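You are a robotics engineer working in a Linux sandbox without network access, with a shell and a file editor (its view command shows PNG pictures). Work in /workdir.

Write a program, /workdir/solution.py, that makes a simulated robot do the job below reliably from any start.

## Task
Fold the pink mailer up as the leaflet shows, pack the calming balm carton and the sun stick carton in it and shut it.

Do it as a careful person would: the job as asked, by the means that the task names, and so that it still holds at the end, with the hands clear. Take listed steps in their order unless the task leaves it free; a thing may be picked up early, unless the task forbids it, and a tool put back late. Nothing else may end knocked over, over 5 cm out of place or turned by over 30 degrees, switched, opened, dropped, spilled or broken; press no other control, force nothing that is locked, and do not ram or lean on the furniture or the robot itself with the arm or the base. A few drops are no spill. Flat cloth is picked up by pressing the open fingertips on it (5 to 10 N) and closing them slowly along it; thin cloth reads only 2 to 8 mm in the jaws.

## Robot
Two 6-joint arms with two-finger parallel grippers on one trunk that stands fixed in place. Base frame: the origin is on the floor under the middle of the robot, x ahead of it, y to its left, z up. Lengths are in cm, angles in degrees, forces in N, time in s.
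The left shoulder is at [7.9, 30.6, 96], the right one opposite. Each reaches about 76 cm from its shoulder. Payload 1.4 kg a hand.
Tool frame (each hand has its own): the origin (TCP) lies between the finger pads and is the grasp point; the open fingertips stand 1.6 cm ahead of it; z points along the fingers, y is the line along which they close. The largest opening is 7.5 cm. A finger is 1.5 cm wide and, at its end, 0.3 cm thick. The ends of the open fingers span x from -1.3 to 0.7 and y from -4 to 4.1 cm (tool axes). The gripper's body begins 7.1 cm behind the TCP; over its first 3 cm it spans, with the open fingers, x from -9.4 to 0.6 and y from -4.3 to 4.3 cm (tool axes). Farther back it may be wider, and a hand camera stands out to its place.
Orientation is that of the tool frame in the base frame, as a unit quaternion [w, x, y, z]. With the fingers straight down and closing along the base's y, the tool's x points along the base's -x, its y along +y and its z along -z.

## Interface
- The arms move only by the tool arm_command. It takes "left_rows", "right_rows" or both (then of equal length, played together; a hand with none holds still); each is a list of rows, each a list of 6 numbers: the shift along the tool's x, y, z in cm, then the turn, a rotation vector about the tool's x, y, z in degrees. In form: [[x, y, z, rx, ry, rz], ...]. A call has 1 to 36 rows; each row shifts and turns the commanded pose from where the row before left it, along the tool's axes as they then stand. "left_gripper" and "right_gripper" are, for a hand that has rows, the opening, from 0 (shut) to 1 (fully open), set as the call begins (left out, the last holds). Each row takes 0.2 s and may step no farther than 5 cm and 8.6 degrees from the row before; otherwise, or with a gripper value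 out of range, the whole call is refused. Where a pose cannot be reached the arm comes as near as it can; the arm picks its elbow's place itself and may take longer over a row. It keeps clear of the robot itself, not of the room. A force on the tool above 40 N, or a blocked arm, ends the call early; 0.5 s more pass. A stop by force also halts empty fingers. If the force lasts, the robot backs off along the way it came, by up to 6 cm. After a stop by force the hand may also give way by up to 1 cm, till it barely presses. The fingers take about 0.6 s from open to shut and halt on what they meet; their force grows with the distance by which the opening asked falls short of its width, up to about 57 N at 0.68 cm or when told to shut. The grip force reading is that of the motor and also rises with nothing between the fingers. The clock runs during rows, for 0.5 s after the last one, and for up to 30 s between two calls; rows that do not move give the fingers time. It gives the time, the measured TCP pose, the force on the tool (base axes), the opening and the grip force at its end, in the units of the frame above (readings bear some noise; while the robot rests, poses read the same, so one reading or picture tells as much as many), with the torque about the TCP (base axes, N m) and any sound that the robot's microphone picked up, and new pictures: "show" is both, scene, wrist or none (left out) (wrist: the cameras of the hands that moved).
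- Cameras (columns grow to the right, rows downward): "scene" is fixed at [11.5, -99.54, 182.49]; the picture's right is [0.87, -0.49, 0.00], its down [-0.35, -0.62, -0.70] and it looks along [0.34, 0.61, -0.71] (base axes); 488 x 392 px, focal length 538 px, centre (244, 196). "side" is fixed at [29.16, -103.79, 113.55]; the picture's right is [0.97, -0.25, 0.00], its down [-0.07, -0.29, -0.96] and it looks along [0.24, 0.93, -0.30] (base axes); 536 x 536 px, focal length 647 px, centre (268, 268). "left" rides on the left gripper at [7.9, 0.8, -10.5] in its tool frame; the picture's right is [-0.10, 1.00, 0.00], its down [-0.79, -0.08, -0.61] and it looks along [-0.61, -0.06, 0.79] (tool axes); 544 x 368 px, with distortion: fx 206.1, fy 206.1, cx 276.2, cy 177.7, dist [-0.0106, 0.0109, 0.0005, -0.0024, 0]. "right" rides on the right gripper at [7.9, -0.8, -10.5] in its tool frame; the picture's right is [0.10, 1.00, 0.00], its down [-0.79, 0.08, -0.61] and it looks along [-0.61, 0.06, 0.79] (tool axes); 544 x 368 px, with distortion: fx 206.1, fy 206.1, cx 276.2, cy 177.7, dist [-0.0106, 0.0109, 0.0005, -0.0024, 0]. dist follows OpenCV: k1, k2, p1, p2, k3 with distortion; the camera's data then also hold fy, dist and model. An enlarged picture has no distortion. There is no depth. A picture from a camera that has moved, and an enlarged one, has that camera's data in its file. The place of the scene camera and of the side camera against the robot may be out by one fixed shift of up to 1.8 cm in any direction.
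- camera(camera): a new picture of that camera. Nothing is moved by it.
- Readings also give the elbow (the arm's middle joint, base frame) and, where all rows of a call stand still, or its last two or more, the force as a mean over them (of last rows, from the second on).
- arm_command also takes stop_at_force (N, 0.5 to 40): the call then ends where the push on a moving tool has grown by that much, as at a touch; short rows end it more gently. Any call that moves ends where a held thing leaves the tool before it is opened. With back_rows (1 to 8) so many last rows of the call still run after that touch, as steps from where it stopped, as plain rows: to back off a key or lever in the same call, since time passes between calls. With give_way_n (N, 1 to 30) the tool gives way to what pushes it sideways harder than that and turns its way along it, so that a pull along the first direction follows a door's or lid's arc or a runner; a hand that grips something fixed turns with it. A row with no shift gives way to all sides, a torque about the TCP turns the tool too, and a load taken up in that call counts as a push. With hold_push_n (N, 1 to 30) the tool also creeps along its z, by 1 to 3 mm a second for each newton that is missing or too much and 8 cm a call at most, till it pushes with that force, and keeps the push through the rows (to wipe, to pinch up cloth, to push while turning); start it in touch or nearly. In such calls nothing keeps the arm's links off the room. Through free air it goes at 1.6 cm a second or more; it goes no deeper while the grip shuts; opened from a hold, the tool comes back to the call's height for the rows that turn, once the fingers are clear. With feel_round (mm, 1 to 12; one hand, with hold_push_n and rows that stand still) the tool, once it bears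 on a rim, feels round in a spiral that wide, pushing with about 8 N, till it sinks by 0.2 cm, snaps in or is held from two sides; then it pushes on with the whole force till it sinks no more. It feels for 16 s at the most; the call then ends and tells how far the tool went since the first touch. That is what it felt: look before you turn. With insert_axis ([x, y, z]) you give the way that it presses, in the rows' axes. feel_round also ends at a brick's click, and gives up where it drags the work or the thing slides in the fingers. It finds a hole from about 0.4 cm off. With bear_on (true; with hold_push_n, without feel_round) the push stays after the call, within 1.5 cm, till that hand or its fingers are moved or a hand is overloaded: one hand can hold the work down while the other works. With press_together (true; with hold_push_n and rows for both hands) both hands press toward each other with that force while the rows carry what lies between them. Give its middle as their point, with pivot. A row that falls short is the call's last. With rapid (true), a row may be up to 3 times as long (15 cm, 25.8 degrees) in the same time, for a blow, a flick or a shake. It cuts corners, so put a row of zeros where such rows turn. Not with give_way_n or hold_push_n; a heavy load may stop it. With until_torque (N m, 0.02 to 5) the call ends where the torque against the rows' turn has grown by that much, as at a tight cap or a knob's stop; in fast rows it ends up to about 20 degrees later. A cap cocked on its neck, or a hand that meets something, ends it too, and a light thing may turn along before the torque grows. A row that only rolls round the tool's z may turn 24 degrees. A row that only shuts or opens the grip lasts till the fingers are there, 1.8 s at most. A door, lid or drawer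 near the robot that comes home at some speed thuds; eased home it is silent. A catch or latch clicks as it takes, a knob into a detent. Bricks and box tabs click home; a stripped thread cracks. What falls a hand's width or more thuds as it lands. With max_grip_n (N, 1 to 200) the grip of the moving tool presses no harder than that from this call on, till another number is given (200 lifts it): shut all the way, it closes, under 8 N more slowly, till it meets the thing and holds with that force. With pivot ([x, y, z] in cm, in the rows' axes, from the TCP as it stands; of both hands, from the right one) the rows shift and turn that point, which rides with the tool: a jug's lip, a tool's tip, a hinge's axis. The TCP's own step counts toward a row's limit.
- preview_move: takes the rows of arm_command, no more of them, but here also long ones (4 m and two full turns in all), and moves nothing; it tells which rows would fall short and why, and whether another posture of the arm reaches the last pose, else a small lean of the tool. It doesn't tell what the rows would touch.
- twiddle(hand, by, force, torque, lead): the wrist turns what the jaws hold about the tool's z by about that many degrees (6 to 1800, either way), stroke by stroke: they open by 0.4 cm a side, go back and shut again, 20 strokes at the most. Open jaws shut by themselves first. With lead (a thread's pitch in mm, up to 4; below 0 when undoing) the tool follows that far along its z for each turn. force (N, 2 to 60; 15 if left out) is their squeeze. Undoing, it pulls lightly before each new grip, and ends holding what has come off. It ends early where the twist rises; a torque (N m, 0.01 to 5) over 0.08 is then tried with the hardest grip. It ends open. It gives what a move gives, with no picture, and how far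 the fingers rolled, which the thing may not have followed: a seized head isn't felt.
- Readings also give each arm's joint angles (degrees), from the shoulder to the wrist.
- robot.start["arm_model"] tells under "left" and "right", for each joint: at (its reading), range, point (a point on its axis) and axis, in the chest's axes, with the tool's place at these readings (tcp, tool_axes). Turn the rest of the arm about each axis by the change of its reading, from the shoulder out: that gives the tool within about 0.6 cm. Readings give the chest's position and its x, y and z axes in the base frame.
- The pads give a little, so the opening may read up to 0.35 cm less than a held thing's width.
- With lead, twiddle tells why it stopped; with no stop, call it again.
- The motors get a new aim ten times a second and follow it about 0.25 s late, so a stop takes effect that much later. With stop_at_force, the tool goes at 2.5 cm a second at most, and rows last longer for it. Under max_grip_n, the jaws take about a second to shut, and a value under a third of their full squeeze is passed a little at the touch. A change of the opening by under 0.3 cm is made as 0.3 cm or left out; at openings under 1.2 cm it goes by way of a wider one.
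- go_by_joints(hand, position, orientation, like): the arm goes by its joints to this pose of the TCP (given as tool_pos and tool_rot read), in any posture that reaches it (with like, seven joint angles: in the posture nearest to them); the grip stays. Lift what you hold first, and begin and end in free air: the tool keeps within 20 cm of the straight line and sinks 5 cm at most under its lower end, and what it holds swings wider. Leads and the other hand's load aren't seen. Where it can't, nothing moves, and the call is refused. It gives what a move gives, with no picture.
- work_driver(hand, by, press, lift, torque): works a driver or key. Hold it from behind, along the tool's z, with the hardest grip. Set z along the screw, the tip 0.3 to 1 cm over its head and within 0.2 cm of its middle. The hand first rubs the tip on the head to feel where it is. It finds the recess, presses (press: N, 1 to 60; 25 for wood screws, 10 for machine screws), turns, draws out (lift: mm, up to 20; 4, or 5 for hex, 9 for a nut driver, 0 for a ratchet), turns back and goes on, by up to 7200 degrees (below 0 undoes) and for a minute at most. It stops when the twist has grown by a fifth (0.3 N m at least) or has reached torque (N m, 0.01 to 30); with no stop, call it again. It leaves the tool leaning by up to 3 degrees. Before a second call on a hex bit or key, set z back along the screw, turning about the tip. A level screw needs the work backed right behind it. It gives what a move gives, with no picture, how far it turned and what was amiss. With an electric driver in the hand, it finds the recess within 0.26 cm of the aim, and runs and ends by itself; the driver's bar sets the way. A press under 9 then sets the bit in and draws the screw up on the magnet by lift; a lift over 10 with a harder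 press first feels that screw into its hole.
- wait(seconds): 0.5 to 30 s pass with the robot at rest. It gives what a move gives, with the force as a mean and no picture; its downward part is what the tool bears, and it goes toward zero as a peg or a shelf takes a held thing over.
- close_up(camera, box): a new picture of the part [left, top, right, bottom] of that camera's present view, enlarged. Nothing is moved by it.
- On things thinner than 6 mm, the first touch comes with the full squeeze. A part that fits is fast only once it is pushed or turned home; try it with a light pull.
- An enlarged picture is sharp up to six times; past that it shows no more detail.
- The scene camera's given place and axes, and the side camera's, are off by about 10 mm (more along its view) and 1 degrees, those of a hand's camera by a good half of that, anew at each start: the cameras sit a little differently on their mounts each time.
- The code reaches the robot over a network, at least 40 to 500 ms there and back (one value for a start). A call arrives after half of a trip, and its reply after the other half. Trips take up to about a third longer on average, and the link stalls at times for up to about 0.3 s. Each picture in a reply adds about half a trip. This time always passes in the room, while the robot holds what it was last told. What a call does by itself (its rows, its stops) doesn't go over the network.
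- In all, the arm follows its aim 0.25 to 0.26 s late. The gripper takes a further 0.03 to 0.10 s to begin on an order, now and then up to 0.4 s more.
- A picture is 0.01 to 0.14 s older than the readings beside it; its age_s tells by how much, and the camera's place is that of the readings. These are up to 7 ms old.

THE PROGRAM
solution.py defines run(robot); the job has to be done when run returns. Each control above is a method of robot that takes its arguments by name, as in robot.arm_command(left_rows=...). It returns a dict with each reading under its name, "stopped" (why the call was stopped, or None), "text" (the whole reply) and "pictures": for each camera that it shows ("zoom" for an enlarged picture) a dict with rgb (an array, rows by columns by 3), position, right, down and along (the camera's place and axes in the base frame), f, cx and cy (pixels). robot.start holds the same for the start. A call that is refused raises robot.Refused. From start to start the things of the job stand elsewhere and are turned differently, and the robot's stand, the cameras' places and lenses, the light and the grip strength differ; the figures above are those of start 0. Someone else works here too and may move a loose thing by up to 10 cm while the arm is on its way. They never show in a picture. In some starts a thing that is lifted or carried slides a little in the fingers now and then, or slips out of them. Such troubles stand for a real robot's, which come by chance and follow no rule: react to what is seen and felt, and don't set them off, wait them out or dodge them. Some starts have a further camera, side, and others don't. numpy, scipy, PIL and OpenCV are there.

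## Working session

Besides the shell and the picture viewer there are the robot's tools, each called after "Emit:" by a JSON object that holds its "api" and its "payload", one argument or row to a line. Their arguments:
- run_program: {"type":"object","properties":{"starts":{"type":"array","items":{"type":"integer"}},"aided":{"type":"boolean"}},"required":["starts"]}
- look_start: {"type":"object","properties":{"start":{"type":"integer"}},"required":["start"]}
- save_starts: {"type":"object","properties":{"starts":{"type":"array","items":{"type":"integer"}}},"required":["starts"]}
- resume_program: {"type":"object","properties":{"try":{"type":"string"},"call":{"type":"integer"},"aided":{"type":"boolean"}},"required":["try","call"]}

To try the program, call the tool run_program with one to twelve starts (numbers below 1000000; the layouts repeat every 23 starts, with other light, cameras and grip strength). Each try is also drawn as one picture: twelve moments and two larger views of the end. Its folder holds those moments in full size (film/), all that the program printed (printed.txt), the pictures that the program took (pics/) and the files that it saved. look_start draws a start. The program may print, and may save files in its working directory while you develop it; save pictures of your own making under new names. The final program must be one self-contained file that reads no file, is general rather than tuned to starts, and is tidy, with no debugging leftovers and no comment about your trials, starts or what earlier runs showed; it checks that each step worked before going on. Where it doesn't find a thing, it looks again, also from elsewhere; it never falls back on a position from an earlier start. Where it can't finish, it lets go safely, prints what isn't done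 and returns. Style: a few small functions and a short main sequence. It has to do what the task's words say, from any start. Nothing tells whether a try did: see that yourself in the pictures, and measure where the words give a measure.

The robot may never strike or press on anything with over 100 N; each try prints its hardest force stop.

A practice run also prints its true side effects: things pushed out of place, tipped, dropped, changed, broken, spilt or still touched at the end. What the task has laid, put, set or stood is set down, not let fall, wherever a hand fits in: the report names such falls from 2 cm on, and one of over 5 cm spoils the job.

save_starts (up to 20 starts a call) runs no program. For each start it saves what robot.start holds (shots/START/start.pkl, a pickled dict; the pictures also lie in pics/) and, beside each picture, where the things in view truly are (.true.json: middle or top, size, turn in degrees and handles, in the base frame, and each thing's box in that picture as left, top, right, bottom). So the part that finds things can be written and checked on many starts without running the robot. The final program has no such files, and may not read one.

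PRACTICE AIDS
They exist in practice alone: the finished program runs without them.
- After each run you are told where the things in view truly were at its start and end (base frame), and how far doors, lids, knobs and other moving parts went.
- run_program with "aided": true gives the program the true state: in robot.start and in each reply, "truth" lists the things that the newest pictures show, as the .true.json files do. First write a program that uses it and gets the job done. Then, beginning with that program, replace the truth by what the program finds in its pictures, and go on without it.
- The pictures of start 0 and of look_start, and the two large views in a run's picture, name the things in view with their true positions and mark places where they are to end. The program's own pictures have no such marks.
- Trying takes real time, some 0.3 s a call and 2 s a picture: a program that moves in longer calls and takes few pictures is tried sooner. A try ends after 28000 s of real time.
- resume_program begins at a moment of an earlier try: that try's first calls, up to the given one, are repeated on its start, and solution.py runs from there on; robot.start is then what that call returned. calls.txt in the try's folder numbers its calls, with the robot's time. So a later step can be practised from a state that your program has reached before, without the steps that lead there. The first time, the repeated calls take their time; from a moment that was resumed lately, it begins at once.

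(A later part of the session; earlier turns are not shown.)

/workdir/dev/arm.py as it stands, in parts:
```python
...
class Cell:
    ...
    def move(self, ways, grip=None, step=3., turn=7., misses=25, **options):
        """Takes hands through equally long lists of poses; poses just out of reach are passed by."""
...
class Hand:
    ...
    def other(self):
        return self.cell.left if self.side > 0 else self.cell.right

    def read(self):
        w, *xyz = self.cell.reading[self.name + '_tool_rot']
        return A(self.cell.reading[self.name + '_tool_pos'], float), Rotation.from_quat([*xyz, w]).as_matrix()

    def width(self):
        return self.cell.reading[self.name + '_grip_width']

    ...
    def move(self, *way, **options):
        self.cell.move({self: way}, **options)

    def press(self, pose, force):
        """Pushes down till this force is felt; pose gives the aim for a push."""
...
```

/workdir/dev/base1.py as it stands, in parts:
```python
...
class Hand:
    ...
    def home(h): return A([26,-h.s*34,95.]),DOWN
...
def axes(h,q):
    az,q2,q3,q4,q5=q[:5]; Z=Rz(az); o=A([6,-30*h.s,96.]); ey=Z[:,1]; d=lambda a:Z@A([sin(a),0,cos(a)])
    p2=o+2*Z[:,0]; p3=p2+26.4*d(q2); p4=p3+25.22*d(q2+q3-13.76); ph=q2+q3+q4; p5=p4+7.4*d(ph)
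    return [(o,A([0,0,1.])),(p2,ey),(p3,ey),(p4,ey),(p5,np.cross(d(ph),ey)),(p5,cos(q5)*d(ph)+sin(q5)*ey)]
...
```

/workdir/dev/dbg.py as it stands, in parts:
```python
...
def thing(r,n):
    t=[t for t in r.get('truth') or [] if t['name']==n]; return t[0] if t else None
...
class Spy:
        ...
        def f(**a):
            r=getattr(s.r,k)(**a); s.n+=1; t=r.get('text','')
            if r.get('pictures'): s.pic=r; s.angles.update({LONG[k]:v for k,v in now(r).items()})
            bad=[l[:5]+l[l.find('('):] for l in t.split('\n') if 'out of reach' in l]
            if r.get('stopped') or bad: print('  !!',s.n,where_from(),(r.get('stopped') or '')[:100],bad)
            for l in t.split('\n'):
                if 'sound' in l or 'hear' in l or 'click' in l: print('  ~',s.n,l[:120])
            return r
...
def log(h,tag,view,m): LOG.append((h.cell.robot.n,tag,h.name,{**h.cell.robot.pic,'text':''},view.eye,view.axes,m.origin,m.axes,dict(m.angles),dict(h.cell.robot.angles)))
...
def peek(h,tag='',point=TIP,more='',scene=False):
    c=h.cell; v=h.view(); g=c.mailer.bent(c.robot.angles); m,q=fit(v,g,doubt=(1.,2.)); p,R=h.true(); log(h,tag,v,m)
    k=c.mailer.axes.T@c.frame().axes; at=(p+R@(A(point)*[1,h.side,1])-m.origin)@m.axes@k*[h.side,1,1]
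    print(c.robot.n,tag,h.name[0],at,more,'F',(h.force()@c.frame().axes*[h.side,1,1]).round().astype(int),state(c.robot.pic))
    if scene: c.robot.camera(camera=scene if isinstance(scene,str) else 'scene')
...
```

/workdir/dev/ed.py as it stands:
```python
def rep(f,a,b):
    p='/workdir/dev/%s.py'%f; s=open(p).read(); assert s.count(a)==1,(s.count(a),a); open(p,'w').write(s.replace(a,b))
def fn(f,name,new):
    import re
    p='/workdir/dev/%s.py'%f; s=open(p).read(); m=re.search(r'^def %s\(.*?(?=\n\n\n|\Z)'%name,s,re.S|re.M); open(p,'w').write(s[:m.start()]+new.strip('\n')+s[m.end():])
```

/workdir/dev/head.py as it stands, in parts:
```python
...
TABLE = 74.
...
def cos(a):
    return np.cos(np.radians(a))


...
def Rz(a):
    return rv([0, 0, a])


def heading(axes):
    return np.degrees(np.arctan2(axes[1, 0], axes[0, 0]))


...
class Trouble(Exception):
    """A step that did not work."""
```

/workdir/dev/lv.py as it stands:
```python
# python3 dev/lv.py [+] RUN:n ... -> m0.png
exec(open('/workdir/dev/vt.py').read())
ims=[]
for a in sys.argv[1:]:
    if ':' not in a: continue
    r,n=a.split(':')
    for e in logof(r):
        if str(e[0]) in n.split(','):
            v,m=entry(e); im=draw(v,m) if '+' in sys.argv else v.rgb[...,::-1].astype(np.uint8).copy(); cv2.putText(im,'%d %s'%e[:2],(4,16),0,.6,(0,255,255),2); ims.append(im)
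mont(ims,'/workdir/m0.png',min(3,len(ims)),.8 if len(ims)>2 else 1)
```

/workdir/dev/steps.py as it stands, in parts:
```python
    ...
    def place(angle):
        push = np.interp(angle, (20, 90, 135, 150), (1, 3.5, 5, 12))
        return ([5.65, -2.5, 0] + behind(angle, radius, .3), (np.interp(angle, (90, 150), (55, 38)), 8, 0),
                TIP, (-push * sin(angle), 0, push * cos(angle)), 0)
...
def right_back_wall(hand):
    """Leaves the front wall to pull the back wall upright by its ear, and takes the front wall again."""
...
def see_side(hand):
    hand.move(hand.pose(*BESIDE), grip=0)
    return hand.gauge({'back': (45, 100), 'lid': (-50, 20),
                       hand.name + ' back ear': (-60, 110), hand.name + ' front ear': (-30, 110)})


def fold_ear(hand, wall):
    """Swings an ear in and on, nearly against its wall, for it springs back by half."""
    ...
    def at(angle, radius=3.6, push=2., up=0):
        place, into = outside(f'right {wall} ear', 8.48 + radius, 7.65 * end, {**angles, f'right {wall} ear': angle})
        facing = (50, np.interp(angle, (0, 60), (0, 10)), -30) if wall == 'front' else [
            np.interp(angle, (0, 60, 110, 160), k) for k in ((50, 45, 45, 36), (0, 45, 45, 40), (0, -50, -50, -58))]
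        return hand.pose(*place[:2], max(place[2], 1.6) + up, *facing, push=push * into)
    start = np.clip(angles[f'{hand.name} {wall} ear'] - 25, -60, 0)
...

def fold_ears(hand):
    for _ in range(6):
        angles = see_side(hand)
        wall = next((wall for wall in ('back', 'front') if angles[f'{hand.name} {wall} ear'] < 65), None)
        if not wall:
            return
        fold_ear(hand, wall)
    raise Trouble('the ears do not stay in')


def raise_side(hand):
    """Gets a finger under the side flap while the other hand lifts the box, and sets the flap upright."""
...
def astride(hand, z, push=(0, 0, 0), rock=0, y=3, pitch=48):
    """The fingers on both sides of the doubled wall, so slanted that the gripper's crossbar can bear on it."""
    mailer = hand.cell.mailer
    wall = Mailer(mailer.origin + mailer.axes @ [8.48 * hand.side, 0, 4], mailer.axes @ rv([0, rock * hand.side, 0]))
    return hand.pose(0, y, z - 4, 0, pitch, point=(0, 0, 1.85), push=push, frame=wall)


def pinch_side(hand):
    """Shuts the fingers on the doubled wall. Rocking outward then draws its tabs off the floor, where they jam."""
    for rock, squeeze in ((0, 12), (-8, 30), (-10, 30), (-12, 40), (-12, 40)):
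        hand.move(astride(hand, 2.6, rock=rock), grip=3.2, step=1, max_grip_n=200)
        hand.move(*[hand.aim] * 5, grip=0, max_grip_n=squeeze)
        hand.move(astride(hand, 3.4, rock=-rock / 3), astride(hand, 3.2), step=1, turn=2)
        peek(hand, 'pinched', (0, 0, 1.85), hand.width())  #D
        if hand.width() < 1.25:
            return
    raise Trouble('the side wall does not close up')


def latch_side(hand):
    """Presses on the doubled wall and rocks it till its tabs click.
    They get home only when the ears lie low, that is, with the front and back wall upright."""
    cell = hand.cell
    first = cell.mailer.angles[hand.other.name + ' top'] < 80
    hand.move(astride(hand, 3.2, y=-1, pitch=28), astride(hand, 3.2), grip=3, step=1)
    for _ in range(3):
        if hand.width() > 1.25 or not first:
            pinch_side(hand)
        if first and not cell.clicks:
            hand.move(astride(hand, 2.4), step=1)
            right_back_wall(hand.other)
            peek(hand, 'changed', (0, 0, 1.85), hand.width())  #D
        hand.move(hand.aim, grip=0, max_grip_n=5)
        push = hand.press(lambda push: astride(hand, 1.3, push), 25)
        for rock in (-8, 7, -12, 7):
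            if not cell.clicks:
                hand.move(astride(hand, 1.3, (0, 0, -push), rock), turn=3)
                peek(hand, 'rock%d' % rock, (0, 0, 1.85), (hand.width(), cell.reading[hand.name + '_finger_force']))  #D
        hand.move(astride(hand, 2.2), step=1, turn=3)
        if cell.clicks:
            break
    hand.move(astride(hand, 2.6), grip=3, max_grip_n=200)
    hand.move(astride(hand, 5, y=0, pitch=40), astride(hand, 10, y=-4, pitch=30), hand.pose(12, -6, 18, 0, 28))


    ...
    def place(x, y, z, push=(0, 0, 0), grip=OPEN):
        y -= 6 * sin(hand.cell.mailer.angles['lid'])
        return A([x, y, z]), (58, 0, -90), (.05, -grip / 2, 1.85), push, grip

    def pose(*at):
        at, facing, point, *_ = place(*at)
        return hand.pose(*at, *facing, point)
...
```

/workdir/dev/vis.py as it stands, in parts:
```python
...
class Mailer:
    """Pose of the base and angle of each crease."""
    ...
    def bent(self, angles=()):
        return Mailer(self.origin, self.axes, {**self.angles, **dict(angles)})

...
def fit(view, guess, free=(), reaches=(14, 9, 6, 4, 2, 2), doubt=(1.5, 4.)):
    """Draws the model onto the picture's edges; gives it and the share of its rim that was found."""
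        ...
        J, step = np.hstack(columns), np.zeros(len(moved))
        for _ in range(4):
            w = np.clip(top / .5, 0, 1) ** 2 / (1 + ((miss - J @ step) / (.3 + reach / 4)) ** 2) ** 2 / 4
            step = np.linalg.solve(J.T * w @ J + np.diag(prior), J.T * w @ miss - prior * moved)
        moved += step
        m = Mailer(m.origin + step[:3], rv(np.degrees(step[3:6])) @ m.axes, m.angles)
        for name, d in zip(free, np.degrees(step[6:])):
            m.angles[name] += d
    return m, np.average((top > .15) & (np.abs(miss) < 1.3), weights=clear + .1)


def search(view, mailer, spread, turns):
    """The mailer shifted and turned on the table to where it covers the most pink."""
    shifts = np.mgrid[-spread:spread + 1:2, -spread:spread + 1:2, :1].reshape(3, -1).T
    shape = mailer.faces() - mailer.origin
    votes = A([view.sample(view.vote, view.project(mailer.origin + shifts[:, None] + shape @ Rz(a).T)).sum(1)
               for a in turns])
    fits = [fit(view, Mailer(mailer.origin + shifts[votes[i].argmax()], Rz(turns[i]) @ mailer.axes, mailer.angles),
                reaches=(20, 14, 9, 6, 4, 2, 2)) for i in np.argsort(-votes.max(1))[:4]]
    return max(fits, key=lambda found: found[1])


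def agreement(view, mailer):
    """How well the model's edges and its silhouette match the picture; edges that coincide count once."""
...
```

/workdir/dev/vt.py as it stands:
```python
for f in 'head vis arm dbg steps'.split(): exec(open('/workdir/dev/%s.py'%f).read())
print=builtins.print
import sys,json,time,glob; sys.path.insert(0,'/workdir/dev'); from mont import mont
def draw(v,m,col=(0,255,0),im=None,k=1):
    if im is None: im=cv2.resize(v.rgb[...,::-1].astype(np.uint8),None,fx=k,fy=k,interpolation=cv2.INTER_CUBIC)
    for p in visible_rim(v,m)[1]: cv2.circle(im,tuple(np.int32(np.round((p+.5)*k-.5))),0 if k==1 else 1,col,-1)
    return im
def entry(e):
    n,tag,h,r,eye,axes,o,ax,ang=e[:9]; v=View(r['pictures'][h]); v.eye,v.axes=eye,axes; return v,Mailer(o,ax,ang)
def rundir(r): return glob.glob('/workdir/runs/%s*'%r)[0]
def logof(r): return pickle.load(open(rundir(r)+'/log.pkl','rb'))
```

```bash
cd /workdir && python3 - <<'E'
exec(open('dev/ed.py').read())
fn('steps','pinch_side','''
def pinch_side(hand):
    """Shuts the fingers on the doubled wall. Rocking them then draws its tabs off the floor, where they jam."""
    for rock, squeeze in ((0, 12), (-8, 30), (-10, 30), (-12, 40), (-12, 40)):
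        hand.move(astride(hand, 2.6, rock=rock), grip=3.2, step=1, max_grip_n=200)
        hand.move(*[hand.aim] * 5, grip=0, max_grip_n=squeeze)
        hand.move(astride(hand, 3.4, rock=-rock / 3), astride(hand, 3.2), step=1, turn=2)
        peek(hand, 'pinched', (0, 0, 1.85), hand.width())  #D
        if hand.width() < 1.15:
            hand.move(astride(hand, 2.1), step=.5, grip=1.3, max_grip_n=200)
            return hand.move(*[hand.aim] * 4, grip=.88)     # just enough to keep the tabs over their slots
    raise Trouble('the side wall does not close up')


def press_side(hand, force):
    """Bears on the doubled wall with the crossbar and rolls that inward, which drives the tabs home."""
    push = hand.press(lambda push: astride(hand, 1.3, push), force)
    for rock in (-4, -8, -11):
        if not hand.cell.clicks:
            hand.move(astride(hand, 1.3, (0, 0, -push), rock), turn=2)
    peek(hand, 'rocked', (0, 0, 1.85), (hand.width(), round(push)))  #D
    hand.move(*[astride(hand, 1.3, (-inward, 0, -push), -6) for inward in (0, 5, 5)], grip=2.4, step=.4)
    peek(hand, 'seated', (0, 0, 1.85))  #D
''')
fn('steps','latch_side','''
def latch_side(hand):
    """Locks the tabs. They get home only when the ears lie low, that is, with the front and back wall upright."""
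    cell = hand.cell
    hand.move(astride(hand, 3.2, y=-1, pitch=28), astride(hand, 3.2), grip=3, step=1)
    for force in (27, 30, 31, 31):
        pinch_side(hand)
        if cell.mailer.angles[hand.other.name + ' top'] < 80 and not cell.clicks:
            right_back_wall(hand.other)
        with contextlib.suppress(Trouble):
            press_side(hand, force)
        hand.move(astride(hand, 2.8), step=1, turn=3)
        if cell.clicks:
            break
    hand.move(astride(hand, 5, y=0, pitch=40), astride(hand, 10, y=-4, pitch=30), hand.pose(12, -6, 18, 0, 28), grip=3)
''')
rep('steps',"8.48 + radius, 7.65 * end,","8.48 + radius, 8.4 * end,")
rep('steps',"max(place[2], 1.6) + up","max(place[2], 2.2) + up")
fn('steps','fold_ears','''
def fold_ears(hand):
    """An ear that is left standing out would jam the side flap."""
    for enough in (80, 80, 80, 80, 76, 72, 68):
        angles = see_side(hand)
        wall = next((wall for wall in ('back', 'front') if angles[f'{hand.name} {wall} ear'] < enough), None)
        if not wall:
            return
        fold_ear(hand, wall)
    raise Trouble('the ears do not stay in')
''')
rep('vis',"    return max(fits, key=lambda found: found[1])","    return max(fits, key=lambda found: agreement(view, found[0]))")
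rep('vis',"    return m, np.average(","    if m.axes[2, 2] < cos(13) or abs(m.origin[2] - TABLE) > 4:\n        return guess, 0.\n    return m, np.average(")
E
grep -n "def raise_side" -A22 dev/steps.py | tail -8; python3 dev/lv.py + 077_start29:236 077_start25:212,314
```

```text
391-    if hand.gauge({outer: (0, 90)})[outer] < 50:
392-        raise Trouble('the side flap does not come up')
393-
394-
395-def roll_side(hand):
396-    """Rolls the inner wall over the ears with one finger, while the other keeps the outer wall upright."""
397-    def cup(angle, lean, grip):
398-        at = A([8.83 - .69 * sin(angle / 2) - 4.5 * sin(angle) + .2 * cos(angle), -1,
```

View /workdir/m0.png

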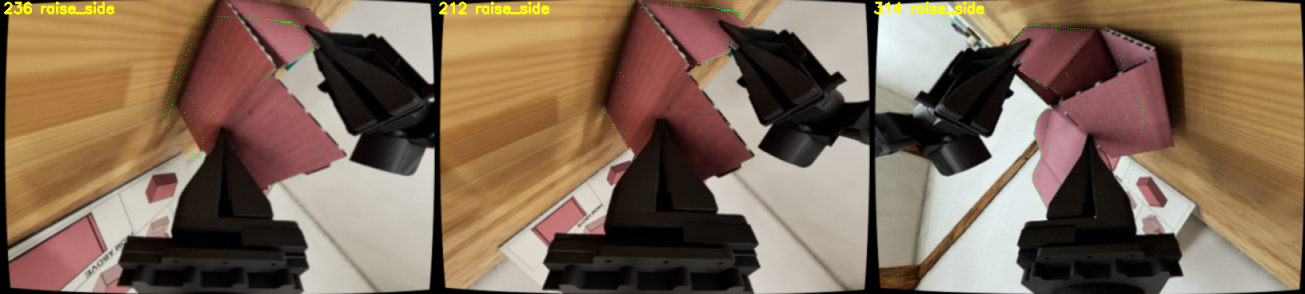

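```bash
cd /workdir && cat > dev/t.py <<'E'
exec(open('/workdir/dev/vt.py').read())
for r in sorted(glob.glob('/workdir/runs/07[37]_*')):
    L=pickle.load(open(r+'/log.pkl','rb'))
    for i,e in enumerate(L):
        if e[1]!='raise_side': continue
        prev=[p for p in L[:i] if p[1] in('see_side','hold')][-1]
        v,m=entry(e); h=e[2]; O,W=h+' outer',h+' top'
        g=Mailer([*prev[6][:2],TABLE],Rz(heading(prev[7])),{**prev[8],O:80,W:0,h+' inner':0})
        seen=fit(v,g,doubt=(1.,2.))[0]
        for name,(lo,hi) in 2*[(O,(0,90)),(W,(0,110))]:
            seen=max((seen.bent({name:a}) for a in np.arange(lo,hi+1,3.)),key=lambda m:agreement(v,m))
        m,q=fit(v,g.bent(seen.angles),(O,W),doubt=(1.,2.))
        t=thing(e[3],'pink mailer')
        print(r[-11:],e[0],'O %.0f(%.0f) W %.0f(%.0f) q%.2f'%(m.angles[O],e[9][O],m.angles[W],e[9][W],q),m.origin-t['centre'],(e[6]-t['centre']))
E
python3 dev/t.py
```

```text
073_start23 269 O 76(73) W -2(4) q0.72 [-0.   0.3  0.6] [-0.   0.4  0.6]
073_start23 477 O 80(77) W -1(3) q0.89 [-0.4 -0.2  0.6] [-0.4  0.9  0.6]
073_start30 203 O 82(76) W 2(5) q0.73 [-0.  0.  0.] [-0.  -0.   0.1]
073_start35 264 O 81(76) W 4(5) q0.78 [ 0.2 -0.2 -0.3] [ 0.2 -0.2 -0.3]
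073_start35 385 O 80(80) W 7(4) q0.88 [-0.1 -0.5 -0.1] [-0.1 -0.2 -0.1]
073_start40 232 O 83(77) W 3(5) q0.82 [ 0.3  0.4 -0.4] [ 0.3  0.4 -0.4]
073_start40 512 O 82(78) W 4(4) q0.85 [-0.3 -0.1  0.2] [-0.3 -0.2  0.2]
073_start42 226 O 72(73) W 6(4) q0.72 [0.1 0.6 0.4] [ 0.2 -0.1  0.4]
073_start42 313 O 86(79) W 2(5) q0.80 [ 0.2  0.4 -0.3] [ 0.2  0.4 -0.3]
077_start24 211 O 77(76) W 4(4) q0.80 [0.3 0.7 0.2] [0.3 0.3 0.2]
077_start24 292 O 82(81) W 6(4) q0.90 [ 1.1 -0.9  0.2] [ 1.1 -0.4  0.3]
077_start25 212 O 76(75) W 7(4) q0.78 [-0.4  0.5  0.2] [-0.4 -0.   0.3]
077_start25 314 O 13(14) W 120(106) q0.75 [-0.4 -0.1  0.4] [-0.3  0.4  0.4]
077_start26 197 O 77(78) W 9(4) q0.81 [0.2 0.5 0.2] [0.3 0.5 0.2]
077_start26 281 O 82(80) W -2(4) q0.82 [ 0.5 -0.4 -0. ] [ 0.6 -0.  -0.1]
077_start28 234 O 82(79) W 6(4) q0.77 [ 0.4  0.4 -0.3] [ 0.4  0.4 -0.4]
077_start29 236 O 89(75) W 4(17) q0.23 [ 1.2 -0.7  0.6] [ 1.1 -0.7  0.6]
077_start31 229 O 77(76) W 5(5) q0.70 [0.  0.3 0.1] [0.1 0.2 0.1]
077_start31 335 O 82(81) W 4(4) q0.90 [ 0.2 -0.5 -0.1] [ 0.2 -0.4 -0.1]
```

```bash
cd /workdir && wc -l dev/{head,vis,arm,steps,dbg}.py && cat dev/head.py && cat dev/vis.py
```

```text
   52 dev/head.py
  291 dev/vis.py
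  227 dev/arm.py
  706 dev/steps.py
   99 dev/dbg.py
 1375 total
import contextlib
import itertools
import re

import cv2
import numpy as np
from numpy.linalg import norm
from scipy.optimize import least_squares
from scipy.spatial.transform import Rotation

A = np.array
TABLE = 74.
UP = A([0, 0, 1.])


def sin(a):
    return np.sin(np.radians(a))


def cos(a):
    return np.cos(np.radians(a))


def rv(vector):
    """Rotation matrix of a rotation vector in degrees."""
    return Rotation.from_rotvec(np.radians(vector)).as_matrix()


def vr(matrix):
    return np.degrees(Rotation.from_matrix(matrix).as_rotvec())


def Rz(a):
    return rv([0, 0, a])


def heading(axes):
    return np.degrees(np.arctan2(axes[1, 0], axes[0, 0]))


def angle_about(axis, a, b):
    return np.degrees(np.arctan2(np.cross(a, b) @ axis, a @ b))


def wrap(a, period=360):
    return (a + period / 2) % period - period / 2


class Trouble(Exception):
    """A step that did not work."""


# ---------------------------------------------------------------- the blank
# Mailer frame: origin on the table under the base's middle, x to its right, y toward the lid.
HALF = 0.15                                             # half the board's thickness


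def both_halves(half):
    return half + [(-x, y) for x, y in half[::-1]]


def blank_panels():
    """name: (parent, a point on the crease, direction away from it, outline as it lies flat)"""
    panels = {
        'base': (None, (0, 0), (0, 1), both_halves([(8.83, -5.65), (8.83, 5.65)])),
        'front': ('base', (0, -5.65), (0, -1), both_halves(
            [(8.48, -5.65), (8.48, -11.85), (1.05, -11.85), (.85, -11.25), (.35, -10.85)])),
        'back': ('base', (0, 5.65), (0, 1), both_halves([(8.48, 5.65), (8.48, 11.95)])),
        'lid': ('back', (0, 11.95), (0, 1), both_halves([(7.72, 11.95), (7.72, 22.91)])),
        'tuck': ('lid', (0, 22.91), (0, 1), both_halves(
            [(7.2, 22.91), (7.2, 26.25), (6.9, 27.4), (6.05, 28.25), (4.9, 28.55)]))}
    ear = [(8.48, 6), (13.35, 6), (13.7, 6.35), (13.7, 10.2), (11.15, 11.6), (8.48, 11.75)]
    tab = [(21.85, 1.8), (22.15, 1.95), (22.15, 4.05), (21.85, 4.2), (21.85, 5.13), (15.82, 5.42)]
    for side, s in (('right ', 1), ('left ', -1)):
        for name, parent, x, outline in (
                ('wing', 'lid', 7.72, [(7.72, 12.25), (9.2, 12.65), (10.2, 13.3), (11.3, 14.4),
                                       (13.05, 16.9), (13.05, 20.4), (7.72, 22.25)]),
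                ('back ear', 'back', 8.48, ear),
                ('front ear', 'front', 8.48, [(x, -y) for x, y in ear]),
                ('outer', 'base', 8.83, [(8.83, -5.83), (15.13, -5.83), (15.13, 5.83), (8.83, 5.83)]),
                ('top', side + 'outer', 15.13, [(15.13, -5.42), (15.82, -5.42), (15.82, 5.42), (15.13, 5.42)]),
                ('inner', side + 'top', 15.82, tab + [(x, -y) for x, y in tab[::-1]])):
            panels[side + name] = (parent, (s * x, 0), (s, 0), [(s * u, v) for u, v in outline])
    return panels


PANELS = blank_panels()
NAMES = list(PANELS)
SLOTS = [[(s * 7.92, e * 1.8), (s * 8.4, e * 1.8), (s * 8.4, e * 4.17), (s * 7.92, e * 4.17)]
         for s in (1, -1) for e in (1, -1)]


def panel_at(xy, chart=[]):
    """Index of the panel at these points of the flat blank, -1 beside it."""
    if not chart:
        chart.append(np.full((1200, 1200), -1, np.int16))
        for i, outline in [*enumerate(p[3] for p in PANELS.values()), *((-1, s) for s in SLOTS)]:
            cv2.fillPoly(chart[0], [np.int32(np.round((A(outline) + 30) * 20))], i)
    cell = np.clip(np.round((xy + 30) * 20), 0, 1199).astype(int)
    return chart[0][cell[..., 1], cell[..., 0]]


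def rim_points():
    """Points along all outlines: place, outward direction, panel, panel beyond it (or -1)."""
    found = []
    for i, outline in [*enumerate(p[3] for p in PANELS.values()), *((0, s) for s in SLOTS)]:
        for a, b in zip(A(outline), np.roll(outline, -1, 0)):
            length = norm(b - a)
            out = A([b[1] - a[1], a[0] - b[0]]) / length
            for t in (np.arange(round(length / .5)) + .5) / max(round(length / .5), 1):
                p = a + t * (b - a)
                out = out if panel_at(p - .1 * out) == i else -out
                found.append([*p, *out, i, panel_at(p + .1 * out)])
    found = A(found)
    return found[:, :2], found[:, 2:4], found[:, 4].astype(int), found[:, 5].astype(int)


def face_points():
    """Points spread over all panels, a little off the rim, and their panels."""
    grid = np.mgrid[-21:21.1:1.4, -11.2:28:1.4].reshape(2, -1).T
    inside = np.min([panel_at(grid + d) for d in ((0, 0), (.4, .4), (.4, -.4), (-.4, .4), (-.4, -.4))], 0) >= 0
    return grid[inside], panel_at(grid[inside])


RIM, RIM_OUT, RIM_OF, RIM_NEXT = rim_points()
FACE, FACE_OF = face_points()


def carries(a, b):
    return b is not None and (a == b or carries(a, PANELS[b][0]))


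CARRIES = {a: A([carries(a, b) for b in NAMES]) for a in NAMES}


class Mailer:
    """Pose of the base and angle of each crease."""

    def __init__(self, origin, axes, angles=()):
        self.origin, self.axes = A(origin, float), A(axes)
        self.angles = {**dict.fromkeys(NAMES, 0.), **dict(angles)}

    def bent(self, angles=()):
        return Mailer(self.origin, self.axes, {**self.angles, **dict(angles)})

    def frames(self):
        """Per panel: the rotation and shift that take its flat mid-plane into the room."""
        turn, shift = [self.axes], [self.origin + HALF * self.axes[:, 2]]
        for name in NAMES[1:]:
            parent, at, (u, v), _ = PANELS[name]
            k, at, c, s = NAMES.index(parent), A([*at, 0]), cos(self.angles[name]), sin(self.angles[name])
            bend = A([[v * v + c * u * u, 0, -s * u], [0, u * u + c * v * v, -s * v], [s * u, s * v, c]])
            turn.append(turn[k] @ bend)
            shift.append(shift[k] + turn[k] @ (at - bend @ at))
        return A(turn), A(shift)

    def faces(self):
        turn, shift = self.frames()
        return np.einsum('nij,nj->ni', turn[FACE_OF][:, :, :2], FACE) + shift[FACE_OF]


# ---------------------------------------------------------------- pictures
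class View:
    """A picture without distortion, with its camera and its colour classes."""

    def __init__(self, picture):
        rgb, self.f, self.c = picture['rgb'], picture['f'], A([picture['cx'], picture['cy']])
        self.eye = A(picture['position'], float)
        self.axes = A([picture['right'], picture['down'], picture['along']])
        if picture.get('dist') is not None:
            lens = A([[self.f, 0, self.c[0]], [0, picture['fy'], self.c[1]], [0, 0, 1]])
            ideal = A([[self.f, 0, self.c[0]], [0, self.f, self.c[1]], [0, 0, 1]])
            rgb = cv2.undistort(rgb, lens, A(picture['dist']), None, ideal)
        self.rgb = cv2.GaussianBlur(rgb.astype(np.float32), (0, 0), .7)
        r, g, b = np.log(self.rgb + 8).transpose(2, 0, 1)
        self.red, self.blue, self.bright = r - g, b - g, self.rgb.max(2)
        self.known = cv2.dilate(np.uint8(self.bright > 55), np.ones((5, 5)))
        self.known = cv2.erode(self.known, np.ones((9, 9)), borderValue=0).astype(np.float32)
        ramp = lambda v, a, b: np.clip((v - a) / (b - a), 0, 1)
        self.pink = ramp(self.red, .12, .22) * ramp(self.blue, -.3, -.08) * ramp(self.bright, 45, 70)
        self.vote = np.float32(self.bright > 55) * (2 * self.pink - 1)
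        self.colour = np.dstack([.6 * r, 1.5 * self.red, 1.5 * self.blue])

    def project(self, points):
        q = (points - self.eye) @ self.axes.T
        return self.c + self.f * q[..., :2] / np.maximum(q[..., 2:], .5)

    def on_level(self, px, z):
        ray = np.append((px - self.c) / self.f, 1) @ self.axes
        return self.eye + ray * (z - self.eye[2]) / min(ray[2], -1e-3)

    def sample(self, layer, px):
        px = px.astype(np.float32)
        return cv2.remap(layer, px[..., 0], px[..., 1], cv2.INTER_LINEAR)


def visible_rim(view, mailer):
    """The mailer's edges that the camera can see: points, pixels, outward pixel directions, panels,
    and whether they stand out against the room."""
    turn, shift = mailer.frames()
    eye = np.einsum('kij,ki->kj', turn, view.eye - shift)
    face = np.sign(eye[:, 2])
    pts = np.einsum('nij,nj->ni', turn[RIM_OF][:, :, :2], RIM) + shift[RIM_OF]
    out = np.einsum('nij,nj->ni', turn[RIM_OF][:, :, :2], RIM_OUT)
    up = turn[RIM_OF][:, :, 2] * face[RIM_OF, None]
    along, ray, cut = np.cross(up, out), pts - view.eye, RIM_NEXT < 0
    across = np.cross(ray, along)
    across *= np.sign((across * out).sum(1, keepdims=True)) / norm(across, axis=1, keepdims=True)
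    pts = pts + HALF * np.where(cut[:, None], up, across)
    keep = cut | ((face[RIM_OF] != face[RIM_NEXT]) & (face[RIM_OF] < 0))
    keep &= (np.abs((up * ray).sum(1)) > .12 * norm(ray, axis=1)) & (ray @ view.axes[2] > 2)
    pts, along, across, of, nxt = pts[keep], along[keep], across[keep], RIM_OF[keep], RIM_NEXT[keep]
    local = np.einsum('kij,nki->nkj', turn, pts[:, None] - shift)
    t = (eye[:, 2] - HALF * face) / (eye[:, 2] - local[..., 2] + 1e-9)
    hit = panel_at(eye[:, :2] + np.clip(t, 0, 4)[..., None] * (local[..., :2] - eye[:, :2]))
    own = (of[:, None] == np.arange(len(NAMES))) | (nxt[:, None] == np.arange(len(NAMES)))
    in_line = (t > 0) & (hit == np.arange(len(NAMES))) & ~own
    px = view.project(pts)
    normal = (view.project(pts + .1 * along) - px) @ A([[0, 1], [-1, 0]])
    normal *= np.sign((normal * (view.project(pts + .1 * across) - px)).sum(1, keepdims=True))
    normal /= norm(normal, axis=1, keepdims=True) + 1e-9
    keep = ~(in_line & (t < .99)).any(1) & (view.sample(view.known, px[None])[0] > .9)
    return pts[keep], px[keep], normal[keep], of[keep], ~in_line.any(1)[keep]


def edge_strength(view, px, normal, reach):
    """How much each offset along the normals looks like the end of a pink face."""
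    line = px[:, None] + np.arange(-reach - 2, reach + 3)[:, None] * normal[:, None]
    colour, pink, known = (view.sample(v, line) for v in (view.colour, view.pink, view.known))
    step = norm(colour[:, 3:-1] - colour[:, 1:-3], axis=2) + .5 * (pink[:, 1:-3] - pink[:, 3:-1])
    return np.clip(step, 0, None) * pink[:, :-4] * known[:, 2:-2]


def fit(view, guess, free=(), reaches=(14, 9, 6, 4, 2, 2), doubt=(1.5, 4.)):
    """Draws the model onto the picture's edges; gives it and the share of its rim that was found."""
    m, moved = guess.bent(), np.zeros(6 + len(free))
    prior = 1 / A([doubt[0]] * 3 + [np.radians(doubt[1])] * 3 + [np.radians(12)] * len(free)) ** 2
    for reach in np.repeat(reaches, 2):
        pts, px, normal, of, clear = visible_rim(view, m)
        if len(pts) < 20:
            return guess, 0.
        offsets = np.arange(-reach - 1, reach + 2)
        strength = edge_strength(view, px, normal, reach + 1)
        best = 1 + (strength * np.exp(-.5 * (offsets / reach) ** 2))[:, 1:-1].argmax(1)
        lo, top, hi = (strength[np.arange(len(pts)), best + k] for k in (-1, 0, 1))
        miss = offsets[best] + np.clip(.5 * (hi - lo) / np.maximum(2 * top - lo - hi, 1e-3), -.5, .5)
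        q = (pts - view.eye) @ view.axes.T
        grad = np.c_[normal, -(normal * q[:, :2]).sum(1) / q[:, 2]] * (view.f / q[:, 2:]) @ view.axes
        columns = [grad, np.cross(pts - m.origin, grad)]
        turn, shift = m.frames()
        for name in free:
            k, (_, at, (u, v), _) = NAMES.index(name), PANELS[name]
            lever = np.cross(pts - shift[k] - turn[k] @ [*at, 0], grad)
            columns.append((lever @ (turn[k] @ [v, -u, 0]) * CARRIES[name][of])[:, None])
        J, step = np.hstack(columns), np.zeros(len(moved))
        for _ in range(4):
            w = np.clip(top / .5, 0, 1) ** 2 / (1 + ((miss - J @ step) / (.3 + reach / 4)) ** 2) ** 2 / 4
            step = np.linalg.solve(J.T * w @ J + np.diag(prior), J.T * w @ miss - prior * moved)
        moved += step
        m = Mailer(m.origin + step[:3], rv(np.degrees(step[3:6])) @ m.axes, m.angles)
        for name, d in zip(free, np.degrees(step[6:])):
            m.angles[name] += d
    if m.axes[2, 2] < cos(13) or abs(m.origin[2] - TABLE) > 4:
        return guess, 0.
    return m, np.average((top > .15) & (np.abs(miss) < 1.3), weights=clear + .1)


def search(view, mailer, spread, turns):
    """The mailer shifted and turned on the table to where it covers the most pink."""
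    shifts = np.mgrid[-spread:spread + 1:2, -spread:spread + 1:2, :1].reshape(3, -1).T
    shape = mailer.faces() - mailer.origin
    votes = A([view.sample(view.vote, view.project(mailer.origin + shifts[:, None] + shape @ Rz(a).T)).sum(1)
               for a in turns])
    fits = [fit(view, Mailer(mailer.origin + shifts[votes[i].argmax()], Rz(turns[i]) @ mailer.axes, mailer.angles),
                reaches=(20, 14, 9, 6, 4, 2, 2)) for i in np.argsort(-votes.max(1))[:4]]
    return max(fits, key=lambda found: agreement(view, found[0]))


def agreement(view, mailer):
    """How well the model's edges and its silhouette match the picture; edges that coincide count once."""
    _, px, normal, *_ = visible_rim(view, mailer)
    edges = np.minimum(edge_strength(view, px, normal, 1).max(1), .5) - .15 if len(px) else 0
    _, spot, shared = np.unique(np.int32(px / 4) @ [1, 1000], return_inverse=True, return_counts=True)
    silhouette = np.zeros(view.vote.shape, np.uint8)
    for (*_, outline), turn, shift in zip(PANELS.values(), *mailer.frames()):
        cv2.fillPoly(silhouette, [np.int32(np.round(view.project(A(outline) @ turn[:, :2].T + shift)))], 1)
    return np.sum(edges / shared[spot]) + view.vote[silhouette > 0].sum() / 100


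CARTONS = {'calming balm': A([4.2, 9., 1.9]), 'sun stick': A([3.6, 7.5, 1.9])}


def carton_pixels(view, name):
    """The clearest patch of this carton's colour: teal for the balm, orange for the sun stick."""
    mask = clear = view.red < -.35
    if name == 'sun stick':
        wood = (view.blue < -.3) & (view.red > .1) & (view.bright > 60)
        red, blue = (np.median(v[wood]) if wood.any() else 0 for v in (view.red, view.blue))
        mask, clear = (view.red > red + .2) & (view.blue < -.25), view.blue < blue - .15
    mask = cv2.morphologyEx(np.uint8(mask & (view.bright > 40)), cv2.MORPH_OPEN, np.ones((2, 2)), anchor=(0, 0))
    count, patches = cv2.connectedComponents(cv2.dilate(mask, np.ones((5, 5))))
    sizes = np.bincount(patches[(mask > 0) & clear], minlength=count)
    return np.argwhere((patches == sizes.argmax()) & (mask > 0))[:, ::-1] if sizes.max() > 25 else None


def find_carton(view, name, floor=TABLE):
    """A carton's pose on a level floor, and by how much its outline misses the picture's."""
    pixels = carton_pixels(view, name)
    if pixels is None:
        return None, np.inf
    corners = (np.mgrid[:2, :2, :2].reshape(3, -1).T - [.5, .5, 0]) * CARTONS[name]
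    ways = A([cos(np.arange(0, 360, 15)), sin(np.arange(0, 360, 15))])
    middle, extent = view.on_level(pixels.mean(0), floor + 1.3), (pixels @ ways).max(0)

    def miss(v):
        outline = (view.project([*v[:2], floor] + corners @ Rz(v[2]).T) @ ways).max(0)
        return (outline - extent) * norm(middle - view.eye) / view.f
    best = min((least_squares(miss, [*middle[:2], a], loss='soft_l1', f_scale=.2) for a in (0, 60, 120)),
               key=lambda result: result.cost)
    return Mailer([*best.x[:2], floor], Rz(best.x[2])), norm(best.fun) / 5


def fingertips(view, expected):
    """Pixels of the tips of the open fingers, which stand dark against the table."""
    found = []
    for u, v in expected:
        cols, rows = np.meshgrid(np.arange(u - 40, u + 40, .25), np.arange(v - 40, v + 50, .25))
        patch = view.sample(view.bright, np.dstack([cols, rows]))
        dark, light = np.percentile(patch, [5, 70])
        _, blobs = cv2.connectedComponents(np.uint8(patch < .6 * dark + .4 * light))
        finger = blobs == np.bincount(blobs[-1], minlength=2)[1:].argmax() + 1
        if not finger.any() or finger[0].any():
            return None
        top = np.flatnonzero(finger.any(1))[0]
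        found.append([cols[top:top + 16][finger[top:top + 16]].mean(), rows[top, 0]])
    return A(found)


def eye_from_tips(view, tips, pixels):
    """Where the camera must be to see these points at these pixels."""
    rays = np.c_[(pixels - view.c) / view.f, np.ones(len(tips))] @ view.axes
    across = [np.eye(3) - np.outer(r, r) / (r @ r) for r in rays]
    return np.linalg.solve(sum(across), sum(a @ t for a, t in zip(across, tips)))
```

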